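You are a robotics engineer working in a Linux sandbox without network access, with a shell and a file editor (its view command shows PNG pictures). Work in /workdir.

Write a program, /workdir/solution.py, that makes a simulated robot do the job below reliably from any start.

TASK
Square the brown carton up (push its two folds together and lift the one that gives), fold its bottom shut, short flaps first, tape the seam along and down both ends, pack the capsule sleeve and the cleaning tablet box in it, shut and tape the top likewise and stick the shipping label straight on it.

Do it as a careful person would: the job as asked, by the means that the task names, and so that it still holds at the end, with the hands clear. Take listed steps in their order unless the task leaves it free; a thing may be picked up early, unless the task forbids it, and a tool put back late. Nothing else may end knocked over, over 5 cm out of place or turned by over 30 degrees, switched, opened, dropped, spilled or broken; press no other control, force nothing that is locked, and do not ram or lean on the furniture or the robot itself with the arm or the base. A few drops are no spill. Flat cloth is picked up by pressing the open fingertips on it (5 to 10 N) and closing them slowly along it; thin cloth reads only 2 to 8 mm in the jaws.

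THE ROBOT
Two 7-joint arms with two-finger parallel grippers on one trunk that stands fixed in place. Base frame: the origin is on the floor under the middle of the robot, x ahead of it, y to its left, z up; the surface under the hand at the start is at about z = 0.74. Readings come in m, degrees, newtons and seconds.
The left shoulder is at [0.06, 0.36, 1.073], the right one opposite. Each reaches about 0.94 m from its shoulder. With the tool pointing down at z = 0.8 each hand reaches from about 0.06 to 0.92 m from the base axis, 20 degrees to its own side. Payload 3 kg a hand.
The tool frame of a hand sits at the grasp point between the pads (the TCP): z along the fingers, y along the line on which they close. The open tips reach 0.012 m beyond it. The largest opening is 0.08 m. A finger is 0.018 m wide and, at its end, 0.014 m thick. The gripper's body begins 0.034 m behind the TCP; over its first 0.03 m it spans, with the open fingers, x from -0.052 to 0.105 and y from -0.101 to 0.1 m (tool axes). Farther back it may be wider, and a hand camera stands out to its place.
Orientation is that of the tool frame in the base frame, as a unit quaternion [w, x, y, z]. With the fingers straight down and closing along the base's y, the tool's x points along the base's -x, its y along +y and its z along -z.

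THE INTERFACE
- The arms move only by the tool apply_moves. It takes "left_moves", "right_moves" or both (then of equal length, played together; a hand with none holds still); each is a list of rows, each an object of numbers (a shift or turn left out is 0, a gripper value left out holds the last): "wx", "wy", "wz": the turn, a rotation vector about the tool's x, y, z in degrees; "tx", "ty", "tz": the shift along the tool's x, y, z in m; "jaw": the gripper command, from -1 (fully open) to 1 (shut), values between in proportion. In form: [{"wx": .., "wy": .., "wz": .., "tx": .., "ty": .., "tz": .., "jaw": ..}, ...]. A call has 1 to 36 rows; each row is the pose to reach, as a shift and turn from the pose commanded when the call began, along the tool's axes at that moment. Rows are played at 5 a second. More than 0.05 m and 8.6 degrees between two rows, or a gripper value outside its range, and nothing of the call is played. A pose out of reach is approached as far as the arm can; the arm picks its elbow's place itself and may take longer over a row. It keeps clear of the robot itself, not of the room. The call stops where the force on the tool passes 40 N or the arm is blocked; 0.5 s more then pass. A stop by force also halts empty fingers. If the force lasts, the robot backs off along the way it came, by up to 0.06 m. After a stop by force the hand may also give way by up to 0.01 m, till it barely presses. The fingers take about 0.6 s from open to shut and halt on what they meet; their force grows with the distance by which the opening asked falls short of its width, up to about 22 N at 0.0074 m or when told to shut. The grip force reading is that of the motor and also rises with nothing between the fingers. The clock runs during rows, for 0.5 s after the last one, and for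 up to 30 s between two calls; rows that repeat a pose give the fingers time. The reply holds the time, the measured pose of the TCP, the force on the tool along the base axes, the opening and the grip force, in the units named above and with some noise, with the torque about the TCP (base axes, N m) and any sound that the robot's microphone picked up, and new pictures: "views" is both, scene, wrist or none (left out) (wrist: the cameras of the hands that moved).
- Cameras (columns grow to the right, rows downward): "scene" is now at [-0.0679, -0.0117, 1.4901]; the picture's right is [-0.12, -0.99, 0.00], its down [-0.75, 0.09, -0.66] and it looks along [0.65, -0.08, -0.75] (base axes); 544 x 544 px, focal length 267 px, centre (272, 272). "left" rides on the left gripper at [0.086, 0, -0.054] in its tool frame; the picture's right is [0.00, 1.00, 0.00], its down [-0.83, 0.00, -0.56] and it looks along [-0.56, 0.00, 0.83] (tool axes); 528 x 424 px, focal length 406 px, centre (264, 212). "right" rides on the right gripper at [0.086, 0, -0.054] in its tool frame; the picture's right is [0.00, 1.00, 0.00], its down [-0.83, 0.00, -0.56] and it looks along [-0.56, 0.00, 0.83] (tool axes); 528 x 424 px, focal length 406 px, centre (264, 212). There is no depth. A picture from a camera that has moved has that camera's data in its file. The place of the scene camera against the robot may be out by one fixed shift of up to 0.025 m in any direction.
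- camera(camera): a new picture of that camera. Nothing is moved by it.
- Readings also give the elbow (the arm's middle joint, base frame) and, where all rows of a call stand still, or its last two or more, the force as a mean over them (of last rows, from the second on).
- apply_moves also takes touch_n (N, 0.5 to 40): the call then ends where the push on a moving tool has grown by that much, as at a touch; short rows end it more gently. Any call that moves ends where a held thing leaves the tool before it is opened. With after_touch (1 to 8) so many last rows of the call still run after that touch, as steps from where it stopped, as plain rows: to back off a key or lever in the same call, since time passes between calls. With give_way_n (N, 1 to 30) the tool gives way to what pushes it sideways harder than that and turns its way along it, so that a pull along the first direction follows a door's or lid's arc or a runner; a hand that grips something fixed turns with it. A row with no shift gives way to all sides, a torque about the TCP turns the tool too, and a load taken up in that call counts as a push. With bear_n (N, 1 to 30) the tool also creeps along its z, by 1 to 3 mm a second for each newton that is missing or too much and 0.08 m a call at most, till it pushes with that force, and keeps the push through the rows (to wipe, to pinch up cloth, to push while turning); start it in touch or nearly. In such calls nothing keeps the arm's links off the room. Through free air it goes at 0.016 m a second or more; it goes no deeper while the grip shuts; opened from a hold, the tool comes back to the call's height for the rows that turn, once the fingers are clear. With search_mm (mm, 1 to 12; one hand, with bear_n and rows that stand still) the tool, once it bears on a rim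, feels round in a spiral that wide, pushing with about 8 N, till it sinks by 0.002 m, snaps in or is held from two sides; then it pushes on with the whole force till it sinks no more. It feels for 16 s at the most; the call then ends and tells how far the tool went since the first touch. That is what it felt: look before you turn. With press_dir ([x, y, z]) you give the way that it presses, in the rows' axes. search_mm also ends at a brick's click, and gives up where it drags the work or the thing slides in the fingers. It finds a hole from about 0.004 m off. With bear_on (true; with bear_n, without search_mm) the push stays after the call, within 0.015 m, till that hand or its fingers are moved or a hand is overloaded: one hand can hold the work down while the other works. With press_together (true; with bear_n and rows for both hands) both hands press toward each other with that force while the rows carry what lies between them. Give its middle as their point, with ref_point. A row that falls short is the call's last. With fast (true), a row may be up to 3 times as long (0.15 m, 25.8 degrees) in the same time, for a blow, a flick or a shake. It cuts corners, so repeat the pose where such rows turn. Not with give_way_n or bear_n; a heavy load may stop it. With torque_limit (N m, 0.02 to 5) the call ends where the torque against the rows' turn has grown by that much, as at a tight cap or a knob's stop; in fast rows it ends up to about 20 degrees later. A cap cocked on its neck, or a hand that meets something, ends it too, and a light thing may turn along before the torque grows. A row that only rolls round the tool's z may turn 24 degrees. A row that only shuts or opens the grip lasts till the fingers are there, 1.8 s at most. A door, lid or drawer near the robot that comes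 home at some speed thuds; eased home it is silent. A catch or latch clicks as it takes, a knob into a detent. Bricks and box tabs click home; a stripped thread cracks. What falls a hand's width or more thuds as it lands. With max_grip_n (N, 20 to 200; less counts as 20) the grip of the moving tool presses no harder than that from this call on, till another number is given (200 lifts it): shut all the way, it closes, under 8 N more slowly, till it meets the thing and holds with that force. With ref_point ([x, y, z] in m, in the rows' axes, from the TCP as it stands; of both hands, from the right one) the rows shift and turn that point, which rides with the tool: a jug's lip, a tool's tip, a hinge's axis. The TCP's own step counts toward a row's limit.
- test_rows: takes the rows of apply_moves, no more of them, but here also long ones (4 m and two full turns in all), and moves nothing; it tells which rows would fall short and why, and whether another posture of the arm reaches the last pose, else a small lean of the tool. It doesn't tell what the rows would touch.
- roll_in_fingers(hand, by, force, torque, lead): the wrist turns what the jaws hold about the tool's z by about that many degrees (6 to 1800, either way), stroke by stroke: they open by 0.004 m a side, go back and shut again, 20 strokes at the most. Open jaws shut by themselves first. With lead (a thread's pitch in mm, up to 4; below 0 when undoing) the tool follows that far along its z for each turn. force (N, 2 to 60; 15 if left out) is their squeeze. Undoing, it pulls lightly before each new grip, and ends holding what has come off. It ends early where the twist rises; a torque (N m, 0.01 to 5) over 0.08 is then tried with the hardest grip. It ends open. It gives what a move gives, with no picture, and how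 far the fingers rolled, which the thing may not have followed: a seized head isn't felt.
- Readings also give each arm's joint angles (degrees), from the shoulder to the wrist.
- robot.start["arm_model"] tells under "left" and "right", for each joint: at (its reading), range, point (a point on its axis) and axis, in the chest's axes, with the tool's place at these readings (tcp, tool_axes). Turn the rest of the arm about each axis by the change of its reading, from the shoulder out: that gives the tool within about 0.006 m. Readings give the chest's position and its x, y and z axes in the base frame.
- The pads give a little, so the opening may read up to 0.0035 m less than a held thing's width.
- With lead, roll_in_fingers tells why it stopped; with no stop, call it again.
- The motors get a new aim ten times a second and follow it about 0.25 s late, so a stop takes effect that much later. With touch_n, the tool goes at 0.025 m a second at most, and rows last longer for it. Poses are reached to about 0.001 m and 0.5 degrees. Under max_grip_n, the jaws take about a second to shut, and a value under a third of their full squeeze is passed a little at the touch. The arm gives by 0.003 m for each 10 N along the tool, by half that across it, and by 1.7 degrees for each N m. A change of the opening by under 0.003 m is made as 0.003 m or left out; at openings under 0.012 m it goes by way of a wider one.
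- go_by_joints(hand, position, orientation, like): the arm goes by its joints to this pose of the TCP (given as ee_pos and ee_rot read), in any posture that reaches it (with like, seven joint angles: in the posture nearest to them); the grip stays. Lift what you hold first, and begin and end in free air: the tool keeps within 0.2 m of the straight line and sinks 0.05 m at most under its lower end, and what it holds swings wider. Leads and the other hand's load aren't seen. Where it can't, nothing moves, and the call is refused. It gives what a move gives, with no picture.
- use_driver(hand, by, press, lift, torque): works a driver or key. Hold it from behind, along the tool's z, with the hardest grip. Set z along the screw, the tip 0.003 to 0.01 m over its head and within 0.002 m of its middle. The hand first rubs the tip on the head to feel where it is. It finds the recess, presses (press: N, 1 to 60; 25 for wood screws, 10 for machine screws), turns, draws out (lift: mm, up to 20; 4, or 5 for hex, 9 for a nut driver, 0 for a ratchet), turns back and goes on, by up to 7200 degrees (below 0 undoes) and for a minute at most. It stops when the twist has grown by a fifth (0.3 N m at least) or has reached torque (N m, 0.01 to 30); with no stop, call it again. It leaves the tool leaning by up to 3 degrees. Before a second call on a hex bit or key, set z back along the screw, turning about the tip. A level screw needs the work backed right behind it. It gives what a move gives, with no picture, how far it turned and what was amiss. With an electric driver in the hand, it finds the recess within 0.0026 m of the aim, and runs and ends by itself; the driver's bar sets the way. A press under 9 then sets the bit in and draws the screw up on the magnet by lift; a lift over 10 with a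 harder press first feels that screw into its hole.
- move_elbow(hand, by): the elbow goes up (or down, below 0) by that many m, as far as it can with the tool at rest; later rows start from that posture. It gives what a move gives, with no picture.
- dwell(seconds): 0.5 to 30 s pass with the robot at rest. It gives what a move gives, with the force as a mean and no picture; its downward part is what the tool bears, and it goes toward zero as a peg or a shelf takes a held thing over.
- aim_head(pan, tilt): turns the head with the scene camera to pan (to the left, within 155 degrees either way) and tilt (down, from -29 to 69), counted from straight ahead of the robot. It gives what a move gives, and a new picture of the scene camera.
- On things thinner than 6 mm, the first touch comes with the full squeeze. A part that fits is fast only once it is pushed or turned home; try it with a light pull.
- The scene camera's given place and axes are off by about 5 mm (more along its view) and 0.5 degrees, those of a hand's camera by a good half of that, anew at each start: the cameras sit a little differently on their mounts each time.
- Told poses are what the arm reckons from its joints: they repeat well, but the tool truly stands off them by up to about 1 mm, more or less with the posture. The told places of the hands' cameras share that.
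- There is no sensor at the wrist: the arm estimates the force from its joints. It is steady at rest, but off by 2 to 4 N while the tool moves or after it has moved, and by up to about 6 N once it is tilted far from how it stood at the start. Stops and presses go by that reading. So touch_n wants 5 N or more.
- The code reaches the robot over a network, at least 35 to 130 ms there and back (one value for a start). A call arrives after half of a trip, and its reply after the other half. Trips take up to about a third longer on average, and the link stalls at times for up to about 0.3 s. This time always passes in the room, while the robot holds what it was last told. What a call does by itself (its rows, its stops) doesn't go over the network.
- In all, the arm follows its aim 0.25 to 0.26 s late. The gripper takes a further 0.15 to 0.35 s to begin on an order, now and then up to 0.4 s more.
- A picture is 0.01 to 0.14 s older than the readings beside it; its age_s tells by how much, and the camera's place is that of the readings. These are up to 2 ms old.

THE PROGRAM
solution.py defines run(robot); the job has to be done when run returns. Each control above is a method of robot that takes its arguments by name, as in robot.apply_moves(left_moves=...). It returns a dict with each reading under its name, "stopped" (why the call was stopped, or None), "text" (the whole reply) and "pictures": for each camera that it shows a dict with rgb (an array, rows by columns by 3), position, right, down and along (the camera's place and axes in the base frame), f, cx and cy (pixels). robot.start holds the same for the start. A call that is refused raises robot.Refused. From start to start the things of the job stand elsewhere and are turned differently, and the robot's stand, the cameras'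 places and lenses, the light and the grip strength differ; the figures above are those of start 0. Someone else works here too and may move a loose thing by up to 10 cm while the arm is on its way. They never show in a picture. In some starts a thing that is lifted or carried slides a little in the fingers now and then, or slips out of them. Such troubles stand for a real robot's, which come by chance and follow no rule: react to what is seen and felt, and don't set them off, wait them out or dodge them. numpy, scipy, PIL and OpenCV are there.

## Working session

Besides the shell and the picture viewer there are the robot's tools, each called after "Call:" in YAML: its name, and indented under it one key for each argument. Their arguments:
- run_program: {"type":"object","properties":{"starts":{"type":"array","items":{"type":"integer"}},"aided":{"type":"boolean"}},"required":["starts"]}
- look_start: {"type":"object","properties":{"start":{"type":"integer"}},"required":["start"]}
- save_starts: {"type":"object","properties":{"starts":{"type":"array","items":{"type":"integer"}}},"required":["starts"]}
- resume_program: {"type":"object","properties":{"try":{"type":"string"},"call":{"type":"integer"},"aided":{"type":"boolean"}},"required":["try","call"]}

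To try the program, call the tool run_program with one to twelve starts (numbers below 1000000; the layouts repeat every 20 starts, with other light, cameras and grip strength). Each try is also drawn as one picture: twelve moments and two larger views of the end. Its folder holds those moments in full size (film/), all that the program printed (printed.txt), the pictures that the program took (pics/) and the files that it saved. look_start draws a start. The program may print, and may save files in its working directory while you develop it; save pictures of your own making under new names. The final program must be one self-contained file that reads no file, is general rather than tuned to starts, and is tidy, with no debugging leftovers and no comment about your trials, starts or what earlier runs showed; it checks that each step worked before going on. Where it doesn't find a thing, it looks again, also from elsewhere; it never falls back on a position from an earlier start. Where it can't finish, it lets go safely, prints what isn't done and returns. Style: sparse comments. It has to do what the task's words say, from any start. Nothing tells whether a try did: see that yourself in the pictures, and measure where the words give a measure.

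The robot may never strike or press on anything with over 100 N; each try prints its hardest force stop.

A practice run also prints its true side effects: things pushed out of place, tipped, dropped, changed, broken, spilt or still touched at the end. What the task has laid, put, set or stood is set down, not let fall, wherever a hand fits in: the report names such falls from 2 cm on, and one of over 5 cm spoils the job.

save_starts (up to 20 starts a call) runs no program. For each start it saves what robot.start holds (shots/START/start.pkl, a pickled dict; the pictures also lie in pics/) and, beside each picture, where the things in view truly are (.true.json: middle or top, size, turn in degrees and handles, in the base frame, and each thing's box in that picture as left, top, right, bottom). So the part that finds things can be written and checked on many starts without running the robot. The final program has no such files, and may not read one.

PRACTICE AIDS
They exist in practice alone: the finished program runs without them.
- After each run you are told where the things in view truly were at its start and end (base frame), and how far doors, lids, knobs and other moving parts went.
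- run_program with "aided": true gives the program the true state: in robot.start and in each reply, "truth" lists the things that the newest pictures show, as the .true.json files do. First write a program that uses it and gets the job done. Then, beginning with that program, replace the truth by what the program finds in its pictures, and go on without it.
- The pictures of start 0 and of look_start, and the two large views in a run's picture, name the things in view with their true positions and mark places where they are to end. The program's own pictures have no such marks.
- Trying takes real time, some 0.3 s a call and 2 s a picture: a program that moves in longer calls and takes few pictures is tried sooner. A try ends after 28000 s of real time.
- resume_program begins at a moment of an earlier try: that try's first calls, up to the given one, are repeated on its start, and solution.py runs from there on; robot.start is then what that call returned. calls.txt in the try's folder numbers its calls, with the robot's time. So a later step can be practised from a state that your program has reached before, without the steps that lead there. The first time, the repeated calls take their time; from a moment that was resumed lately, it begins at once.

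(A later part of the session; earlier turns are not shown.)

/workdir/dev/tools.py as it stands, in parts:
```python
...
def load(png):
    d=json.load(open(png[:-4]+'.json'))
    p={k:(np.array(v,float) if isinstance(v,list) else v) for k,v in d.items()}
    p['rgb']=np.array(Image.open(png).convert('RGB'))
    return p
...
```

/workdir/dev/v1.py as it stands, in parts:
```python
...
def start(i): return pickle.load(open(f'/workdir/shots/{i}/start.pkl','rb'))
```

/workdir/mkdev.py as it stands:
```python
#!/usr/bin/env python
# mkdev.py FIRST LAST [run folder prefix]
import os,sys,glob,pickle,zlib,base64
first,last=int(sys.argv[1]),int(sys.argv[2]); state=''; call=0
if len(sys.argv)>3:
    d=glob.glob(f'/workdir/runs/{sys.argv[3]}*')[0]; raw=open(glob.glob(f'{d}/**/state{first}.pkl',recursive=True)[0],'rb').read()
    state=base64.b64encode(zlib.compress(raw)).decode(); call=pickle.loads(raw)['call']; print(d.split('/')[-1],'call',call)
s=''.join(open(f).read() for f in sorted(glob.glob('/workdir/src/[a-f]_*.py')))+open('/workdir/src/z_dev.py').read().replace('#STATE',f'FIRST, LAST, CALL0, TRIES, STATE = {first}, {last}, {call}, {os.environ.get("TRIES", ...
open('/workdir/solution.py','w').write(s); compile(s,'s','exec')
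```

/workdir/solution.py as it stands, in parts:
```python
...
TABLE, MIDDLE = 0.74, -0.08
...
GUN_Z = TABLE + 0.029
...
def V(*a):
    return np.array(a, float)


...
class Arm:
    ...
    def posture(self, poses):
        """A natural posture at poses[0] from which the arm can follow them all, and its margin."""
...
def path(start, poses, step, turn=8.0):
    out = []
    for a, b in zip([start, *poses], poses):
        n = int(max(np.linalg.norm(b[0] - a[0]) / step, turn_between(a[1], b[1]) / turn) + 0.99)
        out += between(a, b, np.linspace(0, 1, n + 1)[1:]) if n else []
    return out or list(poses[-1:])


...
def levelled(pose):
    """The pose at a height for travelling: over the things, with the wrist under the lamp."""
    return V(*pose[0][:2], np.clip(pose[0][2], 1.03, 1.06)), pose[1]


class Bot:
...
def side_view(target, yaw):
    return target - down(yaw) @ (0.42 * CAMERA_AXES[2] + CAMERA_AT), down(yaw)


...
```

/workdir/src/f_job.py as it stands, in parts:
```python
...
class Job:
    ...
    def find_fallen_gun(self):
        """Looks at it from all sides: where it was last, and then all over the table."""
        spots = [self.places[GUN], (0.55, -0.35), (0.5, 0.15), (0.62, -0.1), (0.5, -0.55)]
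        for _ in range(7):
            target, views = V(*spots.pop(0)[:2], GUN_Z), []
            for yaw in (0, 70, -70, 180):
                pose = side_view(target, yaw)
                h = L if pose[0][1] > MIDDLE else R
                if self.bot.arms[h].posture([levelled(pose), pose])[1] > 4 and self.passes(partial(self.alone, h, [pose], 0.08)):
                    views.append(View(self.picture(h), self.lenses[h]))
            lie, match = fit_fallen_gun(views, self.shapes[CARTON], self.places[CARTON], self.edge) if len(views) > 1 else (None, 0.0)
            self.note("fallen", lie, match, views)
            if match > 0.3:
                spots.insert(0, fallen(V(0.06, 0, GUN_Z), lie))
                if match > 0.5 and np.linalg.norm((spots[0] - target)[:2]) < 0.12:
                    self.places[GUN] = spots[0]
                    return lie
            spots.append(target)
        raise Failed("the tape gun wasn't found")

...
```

```bash
cd /workdir && grep -n "^def fit_fallen_gun" -B62 -A62 solution.py; grep -n "^def side_view" -A10 solution.py
```

```text
531-        best = climb(score, rough, np.array(stride) / 4, halvings - 2)[0]
532-        parts = shape(*best[3:])
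533-        return best, self.match(colour, parts, best) * (self.share_seen(parts, best) if whole else 1)
534-
535-    def match(self, colour, parts, place):
536-        inside, own = self.draw(parts, place), np.float32(self.colours[colour])
537-        rim = cv2.dilate(inside, np.ones((11, 11))) - cv2.dilate(inside, np.ones((3, 3)))
538-        return cv2.mean(own, inside * self.over_table)[0] * (1 - cv2.mean(own, rim * self.over_table)[0])
539-
540-    def share_seen(self, parts, place):
541-        pixels = self.project(placed(np.vstack(parts), place))
542-        return np.mean(np.all((pixels > -10) & (pixels < V(*self.shape[::-1]) + 10), axis=1))
543-
544-    def holds(self, name, carton):
545-        opening = self.draw([block((-0.07, 0.07), (-0.1, 0.1), [UPRIGHT + 0.05])], carton)
546-        colour = self.colours["purple"] if name == SLEEVE else self.colours["grey"] * (self.light > 0.4)
547-        return cv2.mean(np.float32(colour), opening)[0] > 0.045
548-
549-    def tape_contrast(self, carton, side, z):
550-        """How much the middle of an end wall differs in colour from its flanks at this height."""
551-        def colour(xs):
552-            points = placed(block(xs, [side * HALF[1]], z + np.linspace(-0.005, 0.005, 11)), carton)
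553-            return np.log(self.sample(self.rgb, points[None])[0].mean(0))
554-
555-        middle, flank = np.linspace(-0.01, 0.01, 21), np.linspace(0.04, 0.055, 16)
556-        return np.linalg.norm(colour(middle) - (colour(flank) + colour(-flank)) / 2)
557-
558-    def table_starts(self):
559-        """For lines across the table, the x at which its top begins."""
560-        xs, ys = np.arange(0.1, 0.5, 0.002), np.arange(-0.6, 0.5, 0.02)
561-        points = block(xs, ys, [TABLE]).reshape(len(xs), len(ys), 3)
562-        top = self.sample(self.table, points) > 0.5
563-        first = np.argmax(ndimage.binary_opening(top, np.ones((12, 1))), 0)
564-        in_sight = self.sample(np.ones(self.shape), points)[first - 4, np.arange(len(ys))] > 0.99
565-        return list(xs[first][in_sight & (first > 4)])
566-
567-    def blobs(self, colour, z, least):
568-        """The middles, at height z, of the largest patches of a colour within reach."""
569-        mask = np.uint8((self.colours[colour] > 0.5) & self.over_table)
570-        _, _, stats, middles = cv2.connectedComponentsWithStats(mask)
571-        points = self.on_plane(middles[1:], z)
572-        areas = stats[1:, 4] * (np.linalg.norm(points - self.eye, axis=1) / self.f) ** 2
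573-        good = (areas > least) & (points[:, 0] < 0.85) & (abs(points[:, 1]) < 0.65)
574-        return points[good][np.argsort(-areas[good])][:5]
575-
576-    def search(self, name, shape):
577-        """Looks all over the picture for a thing. Gives the best match and its place."""
578-        colour, least, turns = {CARTON: (CARTON, 0.012, (-45, 0, 45)), GUN: (GUN, 0.0012, range(0, 360, 30)),
579-                                SLEEVE: ("purple", 0.0004, (0, 45, 90, 135)), TABLETS: ("stripe", 0.0001, (0, 45, 90, 135)),
580-                                LABEL: (LABEL, 0.002, (-60, 0, 60))}[name]
581-        rated = [(0.0, None)]
582-        for middle in self.blobs(colour, np.vstack(shape())[:, 2].mean(), least):
583-            offset = V(0.11, 0.02, 0) * (name == GUN)
584-            place, match = self.fit(name, shape, [(*(middle - rot(Z, a) @ offset)[:2], a) for a in turns], halvings=6)
585-            place[2] = wrap(place[2], 360 if name == GUN else 180)
586-            if name == LABEL:
587-                rim = self.draw(feeder_shape(), place) - self.draw(label_shape(), place)
588-                match *= cv2.mean(np.float32((self.light < 1.25) & (self.colours["grey"] + (self.light < 0.45) > 0.3)), rim)[0]
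589-            rated.append((match, place))
590-        return max(rated, key=lambda result: result[0])
591-
592-
593:def fit_fallen_gun(views, carton, place, edge):
594-    """Finds how the gun lies from the red of its handle and hub, and the table that its head hides. Also gives the match."""
595-    (handle, hub), head, room = gun_shape(), gun_body()[1:], Room(solid(carton[:1], place))
596-    images = [(np.maximum(view.evidence("red"), np.float32(view.draw(carton, place)) - 1), np.float32(view.table)) for view in views]
597-    corners = np.vstack([handle, *head])
598-
599-    def reds(view, lie):
600-        over, under = np.linalg.norm(fallen(V(GUN_Z + 1, GUN_Z - 1)[:, None] * Z, lie) - view.eye, axis=1)
601-        parts = (handle, hub) if over < under else (np.minimum(handle, (0.05, 1, 1)), hub[hub[:, 1] > 0.039] - 0.051 * Z)
602-        return [fallen(part, lie) for part in parts]
603-
604-    def score(lie):
605-        hiding, points = [fallen(part, lie) for part in head], fallen(corners, lie)
606-        seen = sum(view.total(red, reds(view, lie)) - 0.3 * view.total(table, hiding) for view, (red, table) in zip(views, images))
607-        return seen - 2e5 * max(0, TABLE - 0.008 - points[:, 2].min(), -0.015 - room.clearance(points), edge + 0.02 - hiding[0][:, 0].mean())
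608-
609-    def best(guesses, stride=V(0.012, 0.012, 8, 0.012, 8, 24)):
610-        return max((climb(score, guess, stride, 2) for guess in sorted(guesses, key=score)[-7:]), key=lambda result: result[1])[0]
611-
612-    guesses = []
613-    for pitch, roll in ((-21, -90), (-8, 90), *itertools.product((-20, 0, 12, 25, 40), (0, 180))):
614-        z = TABLE - fallen(corners, (0, 0, 0, 0, pitch, roll))[:, 2].min()
615-        guesses += [V(*at[:2], yaw, z, pitch, roll) for view in views for at in view.blobs("red", z, 0.0006) for yaw in range(0, 360, 15)]
616-    if not guesses:
617-        return None, 0.0
618-    x, y, yaw, z, pitch, roll = best(guesses)
619-    lie = best([V(x, y, yaw + 90 - 90 * s, z, s * pitch, roll + turn) for s in (1, -1) for turn in (0, 90, 180, 270)])
620-    lie = climb(score, lie, (0.006, 0.006, 4, 0.006, 4, 12), 4)[0]
621-    return lie, sorted(view.match("red", reds(view, lie)[:1], (0, 0, 0)) for view in views)[-2]
622-
623-
624-# Poses are (position, rotation) of a hand, in the axes of the thing that they work on.
625-LOOKOUT = {L: (V(0.35, 0.27, 1.25), rot(Z, -12) @ rot(Y, 12) @ down()),
626-           R: (V(0.35, -0.39, 1.25), rot(Z, 12) @ rot(Y, 12) @ down())}
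627-RESTS = {L: [V(0.38, 0.36, 1.06), V(0.42, 0.54, 1.06), V(0.36, 0.7, 1.06)], R: [V(0.38, -0.46, 1.06), V(0.42, -0.6, 1.06), V(0.36, -0.74, 1.06)]}
628-GUN_GRIP, GUN_ROLLER = V(0.056, 0, 0), V(0.235, -0.033, 0)
629-GUN_TAIL, GUN_HUB, GUN_NOSE, HANGING_Z = V(-0.035, 0, GUN_Z), V(0.128, 0.024, GUN_Z), V(0.247, 0, GUN_Z), 1.085
630-GUN_TOOL = rot(Y, -17.5) @ down()
631-WRIST_CLEAR = (70, 25, -15, 125, 25, 0, -10), 6
632-ELBOW_OUT = (-90, -60, 115, 158, 120, 48, -88), 1
633-
634-
635-def on(place, pose):
636-    origin, K = axes(place)
637-    return origin + K @ pose[0], K @ pose[1]
638-
639-
640-def raised(pose, z):
641-    return V(*pose[0][:2], max(z, pose[0][2])), pose[1]
642-
643-
644-def touch(at, r, toward, gap=0.0, finger=0):
645-    """The pose in which the fingertips' leading corner, edge or face, seen along `toward`, lies at `at`."""
646-    corners = np.array([r @ V(x, side * (gap / 2 + y), 0.012) for x in (-0.009, 0.009) for y in (0, 0.014)
647-                        for side in (-1, 1) if side * finger >= 0])
648-    depth = corners @ toward
649-    weight = np.exp((depth - depth.max()) / 0.0007)
650-    lead = weight @ corners / weight.sum()
651-    return at - lead - toward * (depth.max() - lead @ toward), r
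652-
653-
654-def view_pose(h, target, distance, lean=20):
655-    along = unit(V(np.tan(np.radians(lean)), -0.15 * SIDE[h], -1))
660:def side_view(target, yaw):
661-    return target - down(yaw) @ (0.42 * CAMERA_AXES[2] + CAMERA_AT), down(yaw)
662-
663-
664-def rolled(pose, angle):
665-    """The hand turned about its camera's line of sight."""
666-    r = pose[1] @ rot(unit(CAMERA_AXES[2]), angle)
667-    return pose[0] + (pose[1] - r) @ CAMERA_AT, r
668-
669-
670-def square_pose(h, a, push=0.0, press=0.003):
```

```bash
cd /workdir && awk '$2>780 && $2<1010 {printf "%s:%s:%s ", $1,$2,substr($4,1,5)}' runs/189_start14005/calls.txt; echo; echo; awk '$2>330 && $2<560 {printf "%s:%s:%s ", $1,$2,substr($4,1,3)}' runs/189_start14004/calls.txt; echo; echo; awk '$2>940 && $2<1150 {printf "%s:%s:%s ", $1,$2,substr($4,1,3)}' runs/189_start14004/calls.txt; echo; sed -n 440,531p solution.py
```

```text
290:782.3:apply 291:785.5:apply 292:786.8:apply 293:787.6:apply 294:788.4:apply 295:789.2:apply 296:790.1:apply 297:791.1:apply 298:791.9:apply 299:792.7:apply 300:793.5:apply 301:794.4:apply 302:797.6:apply 303:799.2:apply 304:800.8:apply 305:806.6:apply 306:808.6:apply 307:810.2:apply 308:815.4:apply 309:818.0:apply 310:821.9:apply 311:823.5:apply 312:825.5:apply 313:826.8:apply 314:828.0:apply 315:829.8:apply 316:831.1:apply 317:834.9:go_by 318:836.1:apply 319:839.4:apply 320:840.7:apply 321:842.6:go_by 322:844.6:apply 323:844.8:camer 324:846.1:apply 325:848.3:go_by 326:849.5:apply 327:851.6:apply 328:851.7:camer 329:855.1:apply 330:855.2:camer 331:856.7:apply 332:861.4:go_by 333:863.1:apply 334:863.2:camer 335:864.6:apply 336:871.7:go_by 337:873.5:apply 338:873.6:camer 339:885.4:apply 340:885.5:camer 341:886.9:apply 342:891.6:go_by 343:892.8:apply 344:892.9:camer 345:896.3:apply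 346:896.4:camer 347:901.7:apply 348:901.8:camer 349:903.2:apply 350:910.2:go_by 351:912.4:apply 352:912.5:camer 353:924.0:apply 354:926.3:apply 355:926.4:camer 356:927.8:apply 357:930.5:go_by 358:932.3:apply 359:932.4:camer 360:933.8:apply 361:938.6:go_by 362:939.9:apply 363:940.0:camer 364:944.4:apply 365:944.5:camer 366:945.9:apply 367:947.8:apply 368:952.2:go_by 369:953.4:apply 370:954.7:apply 371:956.7:go_by 372:958.7:apply 373:958.8:camer 374:962.2:apply 375:962.3:camer 376:965.5:apply 377:968.5:apply 378:968.6:camer 379:971.8:apply 380:977.7:apply 381:977.9:camer 382:982.8:apply 383:985.4:apply 384:989.4:go_by 385:990.7:apply 386:990.8:camer 387:994.2:apply 388:994.3:camer 389:999.5:apply 390:999.6:camer 391:1001.1:apply 392:1007.9:go_by 

126:333.4:dwe 127:336.6:app 128:338.1:app 129:339.4:app 130:343.5:go_ 131:344.7:app 132:347.7:app 133:347.8:cam 134:349.6:app 135:352.0:go_ 136:353.1:app 137:355.3:app 138:355.6:cam 139:357.9:app 140:359.1:app 141:363.3:go_ 142:364.5:app 143:364.5:cam 144:366.0:app 145:368.4:app 146:370.1:app 147:372.4:app 148:374.4:app 149:374.4:cam 150:377.1:app 151:379.4:app 152:381.4:app 153:383.3:app 154:385.5:app 155:387.9:app 156:389.1:app 157:393.2:go_ 158:394.4:app 159:396.2:app 160:397.4:app 161:399.4:go_ 162:401.9:app 163:402.0:cam 164:403.8:app 165:406.1:go_ 166:407.2:app 167:408.9:app 168:408.9:cam 169:412.2:app 170:412.3:cam 171:413.7:app 172:418.4:go_ 173:419.9:app 174:419.9:cam 175:421.3:app 176:428.3:go_ 177:430.5:app 178:430.5:cam 179:440.6:app 180:442.5:app 181:449.3:go_ 182:451.6:app 183:454.8:app 184:459.3:app 185:461.6:app 186:463.0:app 187:467.5:app 188:467.6:cam 189:468.9:app 190:471.8:go_ 191:473.4:app 192:473.4:cam 193:474.8:app 194:476.1:app 195:480.9:go_ 196:482.4:app 197:482.5:cam 198:483.9:app 199:485.2:app 200:492.1:go_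 201:494.5:app 202:494.5:cam 203:508.9:app 204:510.1:app 205:512.1:go_ 206:514.4:app 207:514.5:cam 208:516.3:app 209:518.4:go_ 210:519.6:app 211:521.8:app 212:521.9:cam 213:524.2:app 214:525.4:app 215:529.8:go_ 216:531.0:app 217:531.0:cam 218:532.5:app 219:534.9:app 220:536.6:app 221:538.9:app 222:540.8:app 223:540.9:cam 224:543.5:app 225:545.7:app 226:548.1:app 227:553.7:app 228:557.6:app 

377:940.5:app 378:941.7:app 379:946.8:go_ 380:948.4:app 381:948.5:cam 382:949.9:app 383:952.3:app 384:954.0:app 385:956.3:app 386:958.3:app 387:958.3:cam 388:961.0:app 389:963.3:app 390:966.0:app 391:968.2:app 392:970.9:app 393:972.2:app 394:976.4:go_ 395:977.6:app 396:980.0:app 397:981.2:app 398:983.1:go_ 399:985.5:app 400:985.5:cam 401:987.1:app 402:989.4:go_ 403:990.5:app 404:992.1:app 405:992.2:cam 406:995.5:app 407:995.8:cam 408:1001.0:app 409:1001.0:cam 410:1002.4:app 411:1009.3:go_ 412:1011.4:app 413:1011.5:cam 414:1030.8:app 415:1033.8:app 416:1036.6:app 417:1037.8:app 418:1045.7:app 419:1053.1:app 420:1060.8:app 421:1062.6:app 422:1066.0:app 423:1067.4:app 424:1069.5:app 425:1074.3:go_ 426:1075.5:app 427:1075.5:cam 428:1078.8:app 429:1078.9:cam 430:1084.0:app 431:1084.1:cam 432:1085.5:app 433:1092.3:go_ 434:1094.5:app 435:1094.6:cam 436:1108.8:app 437:1110.1:app 438:1112.0:go_ 439:1114.1:app 440:1114.2:cam 441:1115.8:app 442:1117.9:go_ 443:1119.1:app 444:1121.3:app 445:1121.3:cam 446:1123.6:app 447:1124.9:app 448:1130.0:go_ 449:1131.5:app 450:1131.6:cam 451:1133.1:app 452:1135.4:app 453:1137.2:app 454:1139.4:app 455:1141.4:app 456:1141.5:cam 457:1144.1:app 458:1146.8:app 459:1149.2:app 
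        def agreement(angles):
            self.tilt = rot(X, angles[0]) @ rot(Y, angles[1])
            places = [self.place(picture) for picture in pictures]
            return np.corrcoef([pixels_at(detail, picture, (points[None] - at) @ turn.T)[0]
                                for detail, picture, (at, turn) in zip(details, pictures, places)])[0, 1]

        angles, rating = climb(agreement, (0, 0), (0.3, 0.3), 6)
        agreement(angles * (rating > 0.5))


class View:
    def __init__(self, picture, lens, edge=0.0, gap=0.08):
        self.eye, self.axes = lens.place(picture)
        self.f, self.centre = picture["f"], V(picture["cx"], picture["cy"]) - 0.5
        self.rgb = rgb = cv2.GaussianBlur(picture["rgb"].astype(np.float32), (0, 0), 0.7) + 4
        self.shape = rgb.shape[:2]
        tint = np.log(rgb[..., ::2] / rgb[..., 1:2])
        ground = self.on_plane(np.dstack(np.indices(self.shape)[::-1]), TABLE)
        fingers = [block((-0.011, 0.011), (s * (gap / 2 - 0.003), s * (gap / 2 + 0.024)), (0.014, -0.034)) for s in (-1, 1)]
        fingers = self.draw([self.eye + ((part - CAMERA_AT) @ CAMERA_AXES.T - lens.shift) @ self.axes for part in fingers], (0, 0, 0))
        self.over_table = (ground[..., 0] > edge) & (fingers == 0)
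        if lens.tint is None:
            sample = tint[(abs(ground[..., 0] - 0.6) < 0.22) & (abs(ground[..., 1]) < 0.6)]
            sample = sample[within(sample[:, 1] - sample[:, 0], 0.1, 0.7) > 0.5]
            lens.tint = np.median(sample, 0)
            for _ in range(3):
                lens.tint = np.median(sample[np.linalg.norm(sample - lens.tint, axis=1) < 0.1], 0)
        red, blue = np.moveaxis(tint - lens.tint, 2, 0)
        overexposed = rgb[..., 2] > 254
        self.table = within(red, -0.17, 0.07, 0.025) * np.maximum(within(blue, -0.07, 0.2, 0.025), overexposed)
        self.light = rgb[..., 1] / min(165, np.median(rgb[..., 1][self.table >= min(0.5, self.table.max())]))
        neutral = within(red, 0.05, 0.3, 0.025) * within(blue, -0.32, -0.05, 0.025)
        bright = within(self.light, 1.35, 9, 0.15)
        self.colours = {
            CARTON: within(red, 0.2, 0.85) * within(blue, -1.6, -0.3),
            GUN: within(red, 0.88, 3, 0.1) * within(blue, -0.62, 0.1, 0.1),
            "purple": within(red, 0.25, 2) * within(blue, 0.1, 2),
            "stripe": within(red, -3, -0.3) * within(blue, 0.1, 2),
            "grey": neutral,
            LABEL: neutral * bright}
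        glare = bright * within(red, 0.05, 0.6) * within(blue, -0.28, 2)
        self.colours[SLEEVE] = np.maximum(self.colours["purple"], glare)
        self.colours["red"] = np.maximum(self.colours[GUN], within(red, 0.5, 3, 0.1) * within(blue, -0.3, 0.05))
        white = within(rgb.min(2), 235, 999, 10)
        self.colours[TABLETS] = np.max([within(red, -3, -0.17), neutral * within(self.light, 0.55, 9, 0.1), white], axis=0)
        scale = self.f / abs(self.eye[2] - TABLE)
        inner = ndimage.distance_transform_edt(cv2.blur(self.table, (5, 5)) < 0.5) > 0.07 * scale
        large = ndimage.distance_transform_edt(~inner) < 0.07 * scale + 2 if inner.any() else inner
        beside_paper = ndimage.distance_transform_edt(cv2.blur(neutral, (5, 5)) < 0.7) < 0.03 * scale
        self.weights = {SLEEVE: 1 - 0.5 * glare, CARTON: 1 - 0.7 * beside_paper}
        self.colours[TABLETS] = np.maximum(self.colours[TABLETS] * ~large, within(red, -3, -0.17))
        for name, size in ((SLEEVE, 0.008), (TABLETS, 0.005), (LABEL, 0.008)):
            k = int(size * scale) // 2 * 2 + 3
            self.colours[name] = cv2.morphologyEx(self.colours[name], cv2.MORPH_CLOSE, np.ones((k, k)))

    def project(self, points):
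        d = (points - self.eye) @ self.axes.T
        return self.centre + self.f * d[..., :2] / np.maximum(d[..., 2:], 0.02)

    def on_plane(self, pixels, z):
        rays = (pixels - self.centre) / self.f @ self.axes[:2] + self.axes[2]
        return self.eye + rays * (z - self.eye[2]) / np.minimum(rays[..., 2:], -1e-3)

    def sample(self, image, points):
        return cv2.remap(np.float32(image), np.float32(self.project(points)), None, cv2.INTER_LINEAR)

    def draw(self, parts, place):
        mask = np.zeros(self.shape, np.uint8)
        for part in parts:
            cv2.fillConvexPoly(mask, cv2.convexHull(np.int32(16 * self.project(placed(part, place)))), 1, shift=4)
        return mask

    def total(self, image, parts, place=(0, 0, 0)):
        mask = self.draw(parts, place)
        return cv2.mean(image, mask)[0] * cv2.countNonZero(mask)

    def evidence(self, colour):
        """For each pixel, how much it speaks for (above 0) or against a thing of this colour being there."""
        own, weight = self.colours[colour], self.weights.get(colour, 1)
        against = {LABEL: 1.0, CARTON: 0.25 + 0.75 * np.maximum(self.table, self.colours["grey"])}.get(colour, 0.25 + 0.75 * self.table)
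        return cv2.GaussianBlur(np.float32((own * weight - (1 - own) * against) * self.over_table), (0, 0), 1.0)

    def fit(self, colour, shape, guesses, stride=(0.016, 0.016, 8), halvings=7, whole=True):
        """Lays the outline of shape(*rest) over that colour. Gives (x, y, yaw, *rest) and the match. Near ties go to the first guess."""
        evidence = self.evidence(colour)

        def score(v):
            return self.total(evidence, shape(*v[3:]), v)

        results = [climb(score, guess, stride, 2) for guess in guesses]
        rough = max(results, key=lambda result: result[1] * (1.012 if result is results[0] else 1))[0]
        best = climb(score, rough, np.array(stride) / 4, halvings - 2)[0]
```

```bash
cd /workdir && cat > /tmp/sv.py <<'E'
import sys,pickle; sys.path.insert(0,'/workdir')
from final_v14 import *
st=pickle.load(open('/workdir/shots/5/start.pkl','rb'))
class Rb: start=st; Refused=Exception
bot=Bot(Rb())
for t in [(0.283,-0.241),(0.22,-0.23),(0.25,-0.23),(0.3,-0.3),(0.35,-0.25),(0.25,-0.1),(0.25,0.05),(0.25,-0.4),(0.55,-0.35)]:
    out=[]
    for yaw in (0,70,-70,180):
        pose=side_view(V(*t,GUN_Z),yaw); h=L if pose[0][1]>MIDDLE else R
        out.append((yaw,h[0],pose[0].round(2).tolist(),round(bot.arms[h].posture([levelled(pose),pose])[1])))
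    print(t,out)
E
python /tmp/sv.py; grep -n "^def slidings" -B50 -A95 solution.py | sed -n 1,150p
```

```text
(0.283, -0.241) [(0, 'r', [0.13, -0.24, 1.06], -7), (70, 'r', [0.23, -0.38, 1.06], 1), (-70, 'r', [0.23, -0.1, 1.06], 4), (180, 'r', [0.43, -0.24, 1.06], 27)]
(0.22, -0.23) [(0, 'r', [0.07, -0.23, 1.06], -10), (70, 'r', [0.17, -0.37, 1.06], -17), (-70, 'r', [0.17, -0.09, 1.06], 0), (180, 'r', [0.37, -0.23, 1.06], 18)]
(0.25, -0.23) [(0, 'r', [0.1, -0.23, 1.06], -8), (70, 'r', [0.2, -0.37, 1.06], -21), (-70, 'r', [0.2, -0.09, 1.06], 0), (180, 'r', [0.4, -0.23, 1.06], 22)]
(0.3, -0.3) [(0, 'r', [0.15, -0.3, 1.06], -16), (70, 'r', [0.25, -0.44, 1.06], 3), (-70, 'r', [0.25, -0.16, 1.06], 10), (180, 'r', [0.45, -0.3, 1.06], 27)]
(0.35, -0.25) [(0, 'r', [0.2, -0.25, 1.06], 0), (70, 'r', [0.3, -0.39, 1.06], 6), (-70, 'r', [0.3, -0.11, 1.06], 9), (180, 'r', [0.5, -0.25, 1.06], 37)]
(0.25, -0.1) [(0, 'r', [0.1, -0.1, 1.06], 9), (70, 'r', [0.2, -0.24, 1.06], 1), (-70, 'l', [0.2, 0.04, 1.06], 20), (180, 'r', [0.4, -0.1, 1.06], 32)]
(0.25, 0.05) [(0, 'l', [0.1, 0.05, 1.06], 15), (70, 'r', [0.2, -0.09, 1.06], 13), (-70, 'l', [0.2, 0.19, 1.06], 4), (180, 'l', [0.4, 0.05, 1.06], 38)]
(0.25, -0.4) [(0, 'r', [0.1, -0.4, 1.06], -80), (70, 'r', [0.2, -0.54, 1.06], 5), (-70, 'r', [0.2, -0.26, 1.06], 0), (180, 'r', [0.4, -0.4, 1.06], 19)]
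(0.55, -0.35) [(0, 'r', [0.4, -0.35, 1.06], 19), (70, 'r', [0.5, -0.49, 1.06], 37), (-70, 'r', [0.5, -0.21, 1.06], 30), (180, 'r', [0.7, -0.35, 1.06], 30)]
1036-    return max(0, abs(bearing(R, point)[0] - 0.52) - 0.18) + max(0, edge + 0.08 - point[0])
1037-
1038-
1039-def hanging_route(start, end, over, room, edge):
1040-    """The places through which the gun is carried while it hangs by its tail, at a slant. Also tells whether it has room."""
1041-    body = np.vstack([(GUN_POINTS - GUN_TAIL) @ (rot(Z, over) @ rot(Y, pitch) @ rot(X, over)).T for pitch in (66, 90)]) + HANGING_Z * Z
1042-
1043-    def route(v):
1044-        return np.array([start + (*v[:2], 0), v[2:5], v[5:], end])
1045-
1046-    def sweeps(places):
1047-        return [placed(body, place) for a, b in zip(places, places[1:]) for place in np.linspace(a, b, 12)]
1048-
1049-    def cost(v):
1050-        places = route(v)
1051-        return (crowding(room, sweeps(places)) + sum(out_of_bounds(place, edge) for place in places) + 0.05 * np.hypot(*v[:2])
1052-                + 0.01 * np.linalg.norm(np.diff(places[:, :2], axis=0), axis=1).sum())
1053-
1054-    yaws = itertools.combinations_with_replacement((start[2], end[2]), 2)
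1055-    guesses = [(0, 0, 0.6, start[1], first, 0.6, end[1], second) for first, second in yaws]
1056-    places = route(max((climb(lambda v: -cost(v), v, (0.03, 0.03, *(0.03, 0.03, 20) * 2), 2) for v in guesses), key=lambda result: result[1])[0])
1057-    return places, room.clearance(np.vstack(sweeps(places))) > 0
1058-
1059-
1060-def rightings(lie, place, room, edge, freedom):
1061-    """Ways to raise the fallen gun by its tail till it hangs, carry it to its place and lay it down on its plate."""
1062-    yaw, pitch, over = lie[2], lie[4], 180 * (abs(wrap(lie[5])) > 90)
1063-    nose, spin = fallen(GUN_TAIL, lie) - on((0, 0, yaw), tail_pose(pitch, 0))[0], wrap(place[2] - yaw - over)
1064-    rises = {(turn, lean): [shifted(on((0, 0, yaw), tail_pose(part_way(pitch, 90, k), turn, lean * (1 - k))), nose) for k in np.linspace(0, 1, 8)]
1065-             for turn, lean in ((0, 0), (0, 20), (0, -10), (180, 0), (180, -20), (180, 10))}
1066-    grips = sorted((grip for grip, rise in rises.items() if room.clearance(hand_points(rise[:1])) > 0 and freedom(R, rise) > 0),
1067-                   key=lambda grip: lack(room, hand_points(rises[grip], 0.056)))
1068-    goals = [V(x, *place[1:]) for x in (place[0], 0.44, 0.47) if x >= max(place[0], 0.41)] if grips else []
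1069-    for by, goal in itertools.product((spin, spin - np.copysign(360, spin)), goals):
1070-        end = V(*placed(GUN_NOSE, goal)[:2], yaw + over + by)
1071-        route, free = hanging_route(V(*nose[:2], yaw + over), V(*on(end, tail_pose(70, 0))[0][:2], end[2]), over, room, edge)
1072-        for turn, lean in grips * int(free):
1073-            drift = V(*(route[0] - nose)[:2], max(0.02, 0.02 - nose[2]))
1074-            rise = [shifted(pose, k * drift) for k, pose in zip(np.linspace(0, 1, 8), rises[turn, lean])]
1075-            lay = [on(end, tail_pose(a, turn - over, -a / 2)) for a in range(70, -1, -10)]
1076-            carry = [on(spot, (HANGING_Z * Z, down(turn - over))) for a, b in zip(route, route[1:]) for spot in np.linspace(a, b, 4)]
1077-            carry.append(raised(lay[0], HANGING_Z))
1078-            if freedom(R, [levelled(rise[0]), *rise, *carry, *lay]) > 3:
1079-                yield rise, carry, lay
1080-
1081-
1082-def on_its_plate(lie):
1083-    return np.all(abs(wrap(lie[4:])) < (8, 20))
1084-
1085-
1086:def slidings(lie, goal, room, freedom):
1087-    """Hands and strokes that push the gun by its hub to the goal, with room for both."""
1088-    start, end = (V(*fallen(GUN_HUB, (*place, *lie[3:]))[:2], place[2]) for place in (lie[:3], lie[:3] + wrap(goal - lie[:3])))
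1089-    body, places = fallen(GUN_POINTS, (0, 0, 0, *lie[3:])) - fallen(GUN_HUB, (0, 0, 0, *lie[3:])) * (1, 1, 0), np.linspace(start, end, 9)
1090-    free = [room.clearance(placed(body, place)) for place in places]
1091-    if min(free) > min(free[0], free[-1], 0.008) - 0.005:
1092-        for lean, h, turn in itertools.product((0, 15, -15), (R, L), (90, -90, 0, 180, 45, -45, 135, -135)):
1093-            poses = [on(start, hub_pose(turn, lean, 0.06)), *(on(place, hub_pose(turn, lean, -0.006)) for place in places)]
1094-            wrist_can = all(0.3 < bearing(h, at - 0.2 * r[:, 2])[0] < 0.8 for at, r in poses)
1095-            if wrist_can and room.clearance(hand_points(poses, 0.07)) > 0.003 and freedom(h, [levelled(poses[0]), *poses]) > 1:
1096-                yield h, poses
1097-
1098-
1099-def stations(lie, place, room, edge):
1100-    """Ways that the gun might lie after a slide, the most promising first."""
1101-    hands = [hand_points([tail_pose(0, turn)], 0.056) + GUN_NOSE * (1, 1, 0) for turn in (0, 180)]
1102-
1103-    def cost(station):
1104-        hub, tail = fallen(GUN_HUB, station), fallen(GUN_TAIL, station)
1105-        cramped = 3 * lack(room, fallen(GUN_POINTS, station)) + 2 * min(lack(room, placed(hand, station), 0.01) for hand in hands)
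1106-        effort = 0.2 * np.linalg.norm(hub - fallen(GUN_HUB, lie)) + 0.0003 * abs(station[2] - lie[2])
1107-        return cramped + effort + out_of_bounds(hub, edge) + out_of_bounds(tail, edge - 0.1) + 0.1 * np.linalg.norm(hub - placed(GUN_HUB, place))
1108-
1109-    moves = block(*[np.linspace(-0.24, 0.24, 9)] * 2, range(-120, 121, 40), [0], [0], [0])
1110-    return sorted((lie + move for move in moves if move.any() and room.clearance(fallen(GUN_POINTS, lie + move)) > 0.005), key=cost)
1111-
1112-
1113-def tippings(lie, room):
1114-    """Strokes that tilt a gun by its roll till it comes off its edge, and their cost: onto its plate is best."""
1115-    up, place = np.sign(wrap(lie[5])), V(*fallen(GUN_HUB, lie)[:2], lie[2])
1116-    for side, camera in itertools.product((-1, 1), (-X, X)):
1117-        at, tool = fallen(GUN_HUB + 0.036 * up * Y, lie), rot(Z, lie[2]) @ rot(Y, lie[4]) @ rot(X, 90 * up) @ frame(-up * Y, camera)
1118-        pivot, turns = placed(V(0, 0.025 * side, TABLE), place), [rot(axes(place)[1][:, 0], -side * a) for a in (0, 14, 28, 42)]
1119-        poses = [(pivot + turn @ (at - pivot), turn @ tool) for turn in turns]
1120-        above, away = (shifted(pose, -0.06 * pose[1][:, 2]) for pose in poses[::3])
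1121-        body = fallen(GUN_POINTS, (-GUN_HUB[0], 0.07 * side, 0, GUN_Z, 0, 180 * (side != up)))
1122-        yield lack(room, placed(body, place)) + 0.008 * (side != up) + 0.001 * camera[0], [above, *poses, away]
1123-
1124-
1125-def choose_peeling(label, carton, room, arms, blocked):
1126-    """The hand that takes the label, its swing and its pitch."""
1127-    def rating(way):
1128-        h, swing, pitch = way
1129-        peel = peel_poses(h, swing, label, pitch)
1130-        margin = min(arms[h].posture(poses)[1] for poses in ([levelled(peel[0]), *peel], lay_poses(h, swing, carton)))
1131-        by_other_arm = swing == 0 and bearing(OTHER[h], peel[0][0] - 0.25 * peel[0][1][:, 2])[0] < 0.25
1132-        cramped = lack(room, hand_points(peel[1:3] + peel[-3:-2], 0.045), 0.02)
1133-        return min(margin, 15) - 0.1 * swing - 15 * by_other_arm - 1500 * cramped - 50 * (way in blocked)
1134-
1135-    return max(((h, *angles) for h in (R, L) for angles in ((0, 45), (25, 58))), key=rating)
1136-
1137-
1138-SHAPES = {CARTON: flat_shape, GUN: gun_shape, LABEL: label_shape,
1139-          SLEEVE: partial(goods_shape, SLEEVE), TABLETS: partial(goods_shape, TABLETS)}
1140-FLAP_STATES = ((0, 0), (85, 0), (85, 50), (90, 90), (0, -64), (85, -64))
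1141-Load = collections.namedtuple("Load", "name least_gap place way_back like spare", defaults=[None, 0])
1142-Step = collections.namedtuple("Step", "what do check ready", defaults=[lambda: None, None])
1143-
1144-
1145-class Job:
1146-    def __init__(self, robot):
1147-        self.robot, self.bot = robot, Bot(robot)
1148-        self.lenses = {camera: Lens() for camera in HANDS}
1149-        self.places, self.shapes, self.edge, self.clutter, self.bench = {}, {CARTON: flat_shape()}, 0.0, None, None
1150-        self.held, self.lost, self.blocked, self.doubted = {}, {}, set(), np.zeros(3)
1151-        self.seen, self.strips, self.fresh_strip, self.peeling = None, [], False, None
1152-        self.gun_retreat, self.gun_home, self.gun_shift, self.left_undone = [], None, 0.0, {}
1153-        self.tried_grips, self.failed_fetches, self.failed_shifts, self.turned_back = [], 0, 0, 0
1154-
1155-    def picture(self, camera):
1156-        return self.robot.camera(camera=camera)["pictures"][camera]
1157-
1158-    def view(self, camera):
1159-        self.seen = View(self.picture(camera), self.lenses[camera], self.edge, self.bot.gap(camera))
1160-        return self.seen
1161-
1162-    def home(self, h, coming=()):
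1163-        """Takes a hand to its side, the farther out the nearer the other hand is or will come."""
1164-        others = np.array([at for at, _ in (self.bot.aim[OTHER[h]], *coming)])
1165-        rest = max(RESTS[h], key=lambda at: min(0.3, *np.linalg.norm((others - at)[:, :2], axis=1)))
1166-        if np.linalg.norm(self.bot.aim[h][0] - rest) > 0.01:
1167-            self.bot.enter({h: [(rest, down())]})
1168-
1169-    def alone(self, h, poses, gap):
1170-        self.home(OTHER[h], poses)
1171-        self.bot.enter({h: poses}, {h: gap})
1172-
1173-    def look(self, target, distance, lean=20):
1174-        h = L if target[1] > (-0.2 if target[0] < 0.55 else -0.03) else R
1175-        h = OTHER[h] if h in self.held else h
1176-        self.alone(h, [view_pose(h, target, distance, lean)], 0.08)
1177-        return self.view(h)
1178-
1179-    def search(self, name, shape, views):
1180-        """Looks for a thing in these views and, while it isn't found, at the best guess and all over the table."""
1181-        spots, guessing = [(0.45, -0.05), (0.5, -0.4), (0.5, 0.3), (0.65, -0.1)], False
```

```bash
cd /workdir && cp -r src src_ctx23a && grep -n "def find_fallen_gun" -A22 src/f_job.py && python - <<'E'
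p='/workdir/src/f_job.py'; s=open(p).read()
s=s.replace('''        """Looks at it from all sides: where it was last, and then all over the table."""
''','''        """Looks at it from all sides: where it was last, and then all over the table."""
        def in_reach(spot):
            return V(max(spot[0], 0.38), spot[1], GUN_Z)

''')
s=s.replace("target, views = V(*spots.pop(0)[:2], GUN_Z), []","target, views = in_reach(spots.pop(0)), []")
s=s.replace("np.linalg.norm((spots[0] - target)[:2]) < 0.12","np.linalg.norm(in_reach(spots[0]) - target) < 0.12")
open(p,'w').write(s)
E
./mkdev.py 0 2
```

```text
375:    def find_fallen_gun(self):
376-        """Looks at it from all sides: where it was last, and then all over the table."""
377-        spots = [self.places[GUN], (0.55, -0.35), (0.5, 0.15), (0.62, -0.1), (0.5, -0.55)]
378-        for _ in range(7):
379-            target, views = V(*spots.pop(0)[:2], GUN_Z), []
380-            for yaw in (0, 70, -70, 180):
381-                pose = side_view(target, yaw)
382-                h = L if pose[0][1] > MIDDLE else R
383-                if self.bot.arms[h].posture([levelled(pose), pose])[1] > 4 and self.passes(partial(self.alone, h, [pose], 0.08)):
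384-                    views.append(View(self.picture(h), self.lenses[h]))
385-            lie, match = fit_fallen_gun(views, self.shapes[CARTON], self.places[CARTON], self.edge) if len(views) > 1 else (None, 0.0)
386-            self.note("fallen", lie, match, views)
387-            if match > 0.3:
388-                spots.insert(0, fallen(V(0.06, 0, GUN_Z), lie))
389-                if match > 0.5 and np.linalg.norm((spots[0] - target)[:2]) < 0.12:
390-                    self.places[GUN] = spots[0]
391-                    return lie
392-            spots.append(target)
393-        raise Failed("the tape gun wasn't found")
394-
395-    def freedom(self, h, poses):
396-        """An arm's margin on a way to the fallen gun. There is none by the other shoulder, or for a grip that was tried."""
397-        tried = any(apart(pose, grip) < 0.02 for pose in poses[:3] for grip in self.tried_grips)
```

Call:
run_program:
  starts: [14004,14005]
  aided: true

```text
start 14004: the program ran to its end; ended at 73 s after 34 calls; force stops 0; side effects: none; picture: runs/190_start14004/film.png
truly, at the start (base frame, m): capsule sleeve middle [0.433, 0.242, 0.76], turned 18.0 degrees; brown carton inside top [0.365, -0.022, 0.813], turned -75.0 degrees; cleaning tablet box middle [0.658, -0.224, 0.757], turned -37.0 degrees; shipping label middle [0.601, 0.171, 0.815], turned -115.0 degrees; red tape gun middle [0.567, -0.374, 0.769], turned -3.0 degrees; long dark post middle [0.615, 0.455, 0.832], turned -90.0 degrees; brown carton right top flap middle [0.532, -0.153, 0.744], turned to -0.0 degrees (shut 90.0, open 0.0); brown carton back top flap middle [0.528, -0.122, 0.751], turned to 0.0 degrees (shut 90.0, open 0.0); label feeder middle [0.624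, 0.16, 0.777], turned -115.0 degrees; long dark post middle [0.615, 0.505, 0.832], turned -90.0 degrees; brown carton back wall middle [0.445, -0.145, 0.751], turned to 178.0 degrees (shut 90.0, open 0.0); brass thumb nut middle [0.535, 0.46, 0.75], turned -90.0 degrees; brown carton back bottom flap middle [0.361, -0.168, 0.751], turned to 0.0 degrees (shut 90.0, open 0.0); brass thumb nut middle [0.535, 0.515, 0.75], turned -90.0 degrees; short pale post middle [0.615, 0.555, 0.818], turned -90.0 degrees; brown carton left top flap middle [0.48, 0.041, 0.748], turned to 0.0 degrees (shut 90.0, open 0.0)
truly, at the end (base frame, m): capsule sleeve middle [0.42, 0.299, 0.76], turned -60.0 degrees; brown carton inside top [0.365, -0.022, 0.813], turned -75.0 degrees; cleaning tablet box middle [0.499, 0.359, 0.757], turned -30.0 degrees; shipping label middle [0.601, 0.171, 0.815], turned -115.0 degrees; brass thumb nut middle [0.535, 0.46, 0.75], turned -90.0 degrees; label feeder middle [0.624, 0.16, 0.777], turned -115.0 degrees; brown carton left top flap middle [0.48, 0.041, 0.748], turned to 0.0 degrees (shut 90.0, open 0.0); pale shelf middle [0.42, 0.57, 0.745], turned -90.0 degrees; brown carton left wall middle [0.4, 0.019, 0.748], turned to 2.0 degrees (shut 90.0, open 0.0); folded orange t-shirt middle [0.522, -0.585, 0.791], turned -90.0 degrees; folded orange t-shirt middle [0.522, -0.59, 0.771], turned -89.0 degrees; brown carton left bottom flap middle [0.321, -0.003, 0.748], turned to 0.0 degrees (shut 90.0, open 0.0); folded orange t-shirt middle [0.521, -0.583, 0.75], turned -91.0 degrees; red tape gun middle [0.567, -0.374, 0.769], turned -3.0 degrees; brown carton front bottom flap middle [0.325, -0.033, 0.742], turned to 0.0 degrees (shut 90.0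, open 0.0); brown carton right bottom flap middle [0.373, -0.196, 0.744], turned to -0.0 degrees (shut 90.0, open 0.0)
truly, parts that move: brown carton right top flap turns from 90 (shut) to 0 (open) degrees: -0 at the start, -0 to -0 on the way, -0 at the end; brown carton back top flap turns from 90 (shut) to 0 (open) degrees: 0 at the start, 0 to 0 on the way, 0 at the end; brown carton back wall turns from 90 (shut) to 0 (open) degrees: 178 at the start, 178 to 178 on the way, 178 at the end; brown carton back bottom flap turns from 90 (shut) to 0 (open) degrees: 0 at the start, 0 to 0 on the way, 0 at the end; brown carton left top flap turns from 90 (shut) to 0 (open) degrees: 0 at the start, 0 to 0 on the way, 0 at the end; brown carton left wall turns from 90 (shut) to 0 (open) degrees: 2 at the start, 2 to 2 on the way, 2 at the end; brown carton left bottom flap turns from 90 (shut) to 0 (open) degrees: 0 at the start, 0 to 0 on the way, 0 at the end; brown carton front top flap turns from 90 (shut) to 0 (open) degrees: 0 at the start, 0 to 0 on the way, 0 at the end
END 2

start 14005: the program ran to its end; ended at 71 s after 32 calls; force stops 0; side effects: none; picture: runs/190_start14005/film.png
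truly, at the start (base frame, m): capsule sleeve middle [0.49, 0.011, 0.76], turned -178.0 degrees; brown carton inside top [0.38, -0.151, 0.813], turned -84.0 degrees; cleaning tablet box middle [0.643, -0.125, 0.757], turned -69.0 degrees; shipping label middle [0.685, 0.177, 0.815], turned -102.0 degrees; long dark post middle [0.615, 0.355, 0.832], turned -90.0 degrees; label feeder middle [0.711, 0.171, 0.777], turned -102.0 degrees; long dark post middle [0.615, 0.405, 0.832], turned -90.0 degrees; brown carton back wall middle [0.438, -0.286, 0.751], turned to 178.0 degrees (shut 90.0, open 0.0); brown carton back bottom flap middle [0.352, -0.294, 0.751], turned to 0.0 degrees (shut 90.0, open 0.0); brown carton back top flap middle [0.524, -0.277, 0.751], turned to 0.0 degrees (shut 90.0, open 0.0); brass thumb nut middle [0.535, 0.36, 0.75], turned -90.0 degrees; brown carton left wall middle [0.421, -0.116, 0.748], turned to 2.0 degrees (shut 90.0, open 0.0); brown carton front bottom flap middle [0.338, -0.155, 0.742], turned to 0.0 degrees (shut 90.0, open 0.0); red tape gun middle [0.494, -0.471, 0.769], turned 2.0 degrees; brown carton front top flap middle [0.51, -0.138, 0.742], turned to 0.0 degrees (shut 90.0, open 0.0); short pale post middle [0.615, 0.455, 0.818], turned -90.0 degrees
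truly, at the end (base frame, m): brown carton middle [0.424, -0.146, 0.742], turned -84.0 degrees; capsule sleeve middle [0.459, 0.22, 0.76], turned 180.0 degrees; brown carton inside top [0.38, -0.151, 0.813], turned -84.0 degrees; cleaning tablet box middle [0.64, -0.361, 0.757], turned -90.0 degrees; shipping label middle [0.685, 0.177, 0.815], turned -102.0 degrees; long dark post middle [0.615, 0.355, 0.832], turned -90.0 degrees; brass thumb nut middle [0.535, 0.36, 0.75], turned -90.0 degrees; long dark post middle [0.615, 0.405, 0.832], turned -90.0 degrees; label feeder middle [0.711, 0.171, 0.777], turned -102.0 degrees; brass thumb nut middle [0.535, 0.415, 0.75], turned -90.0 degrees; short pale post middle [0.615, 0.455, 0.818], turned -90.0 degrees; post rack middle [0.615, 0.43, 0.758], turned -90.0 degrees; pale shelf middle [0.42, 0.47, 0.745], turned -90.0 degrees; short pale post middle [0.615, 0.505, 0.818], turned -90.0 degrees; red tape gun middle [0.494, -0.471, 0.769], turned 2.0 degrees; brown carton right bottom flap middle [0.359, -0.324, 0.744], turned to -0.0 degrees (shut 90.0, open 0.0)
truly, parts that move: brown carton back wall turns from 90 (shut) to 0 (open) degrees: 178 at the start, 178 to 178 on the way, 178 at the end; brown carton back bottom flap turns from 90 (shut) to 0 (open) degrees: 0 at the start, 0 to 0 on the way, 0 at the end; brown carton back top flap turns from 90 (shut) to 0 (open) degrees: 0 at the start, 0 to 0 on the way, 0 at the end; brown carton left wall turns from 90 (shut) to 0 (open) degrees: 2 at the start, 2 to 2 on the way, 2 at the end; brown carton front bottom flap turns from 90 (shut) to 0 (open) degrees: 0 at the start, 0 to 0 on the way, 0 at the end; brown carton front top flap turns from 90 (shut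) to 0 (open) degrees: 0 at the start, 0 to 0 on the way, 0 at the end; brown carton left bottom flap turns from 90 (shut) to 0 (open) degrees: 0 at the start, 0 to 0 on the way, 0 at the end; brown carton left top flap turns from 90 (shut) to 0 (open) degrees: 0 at the start, 0 to 0 on the way, 0 at the end
END 2
```

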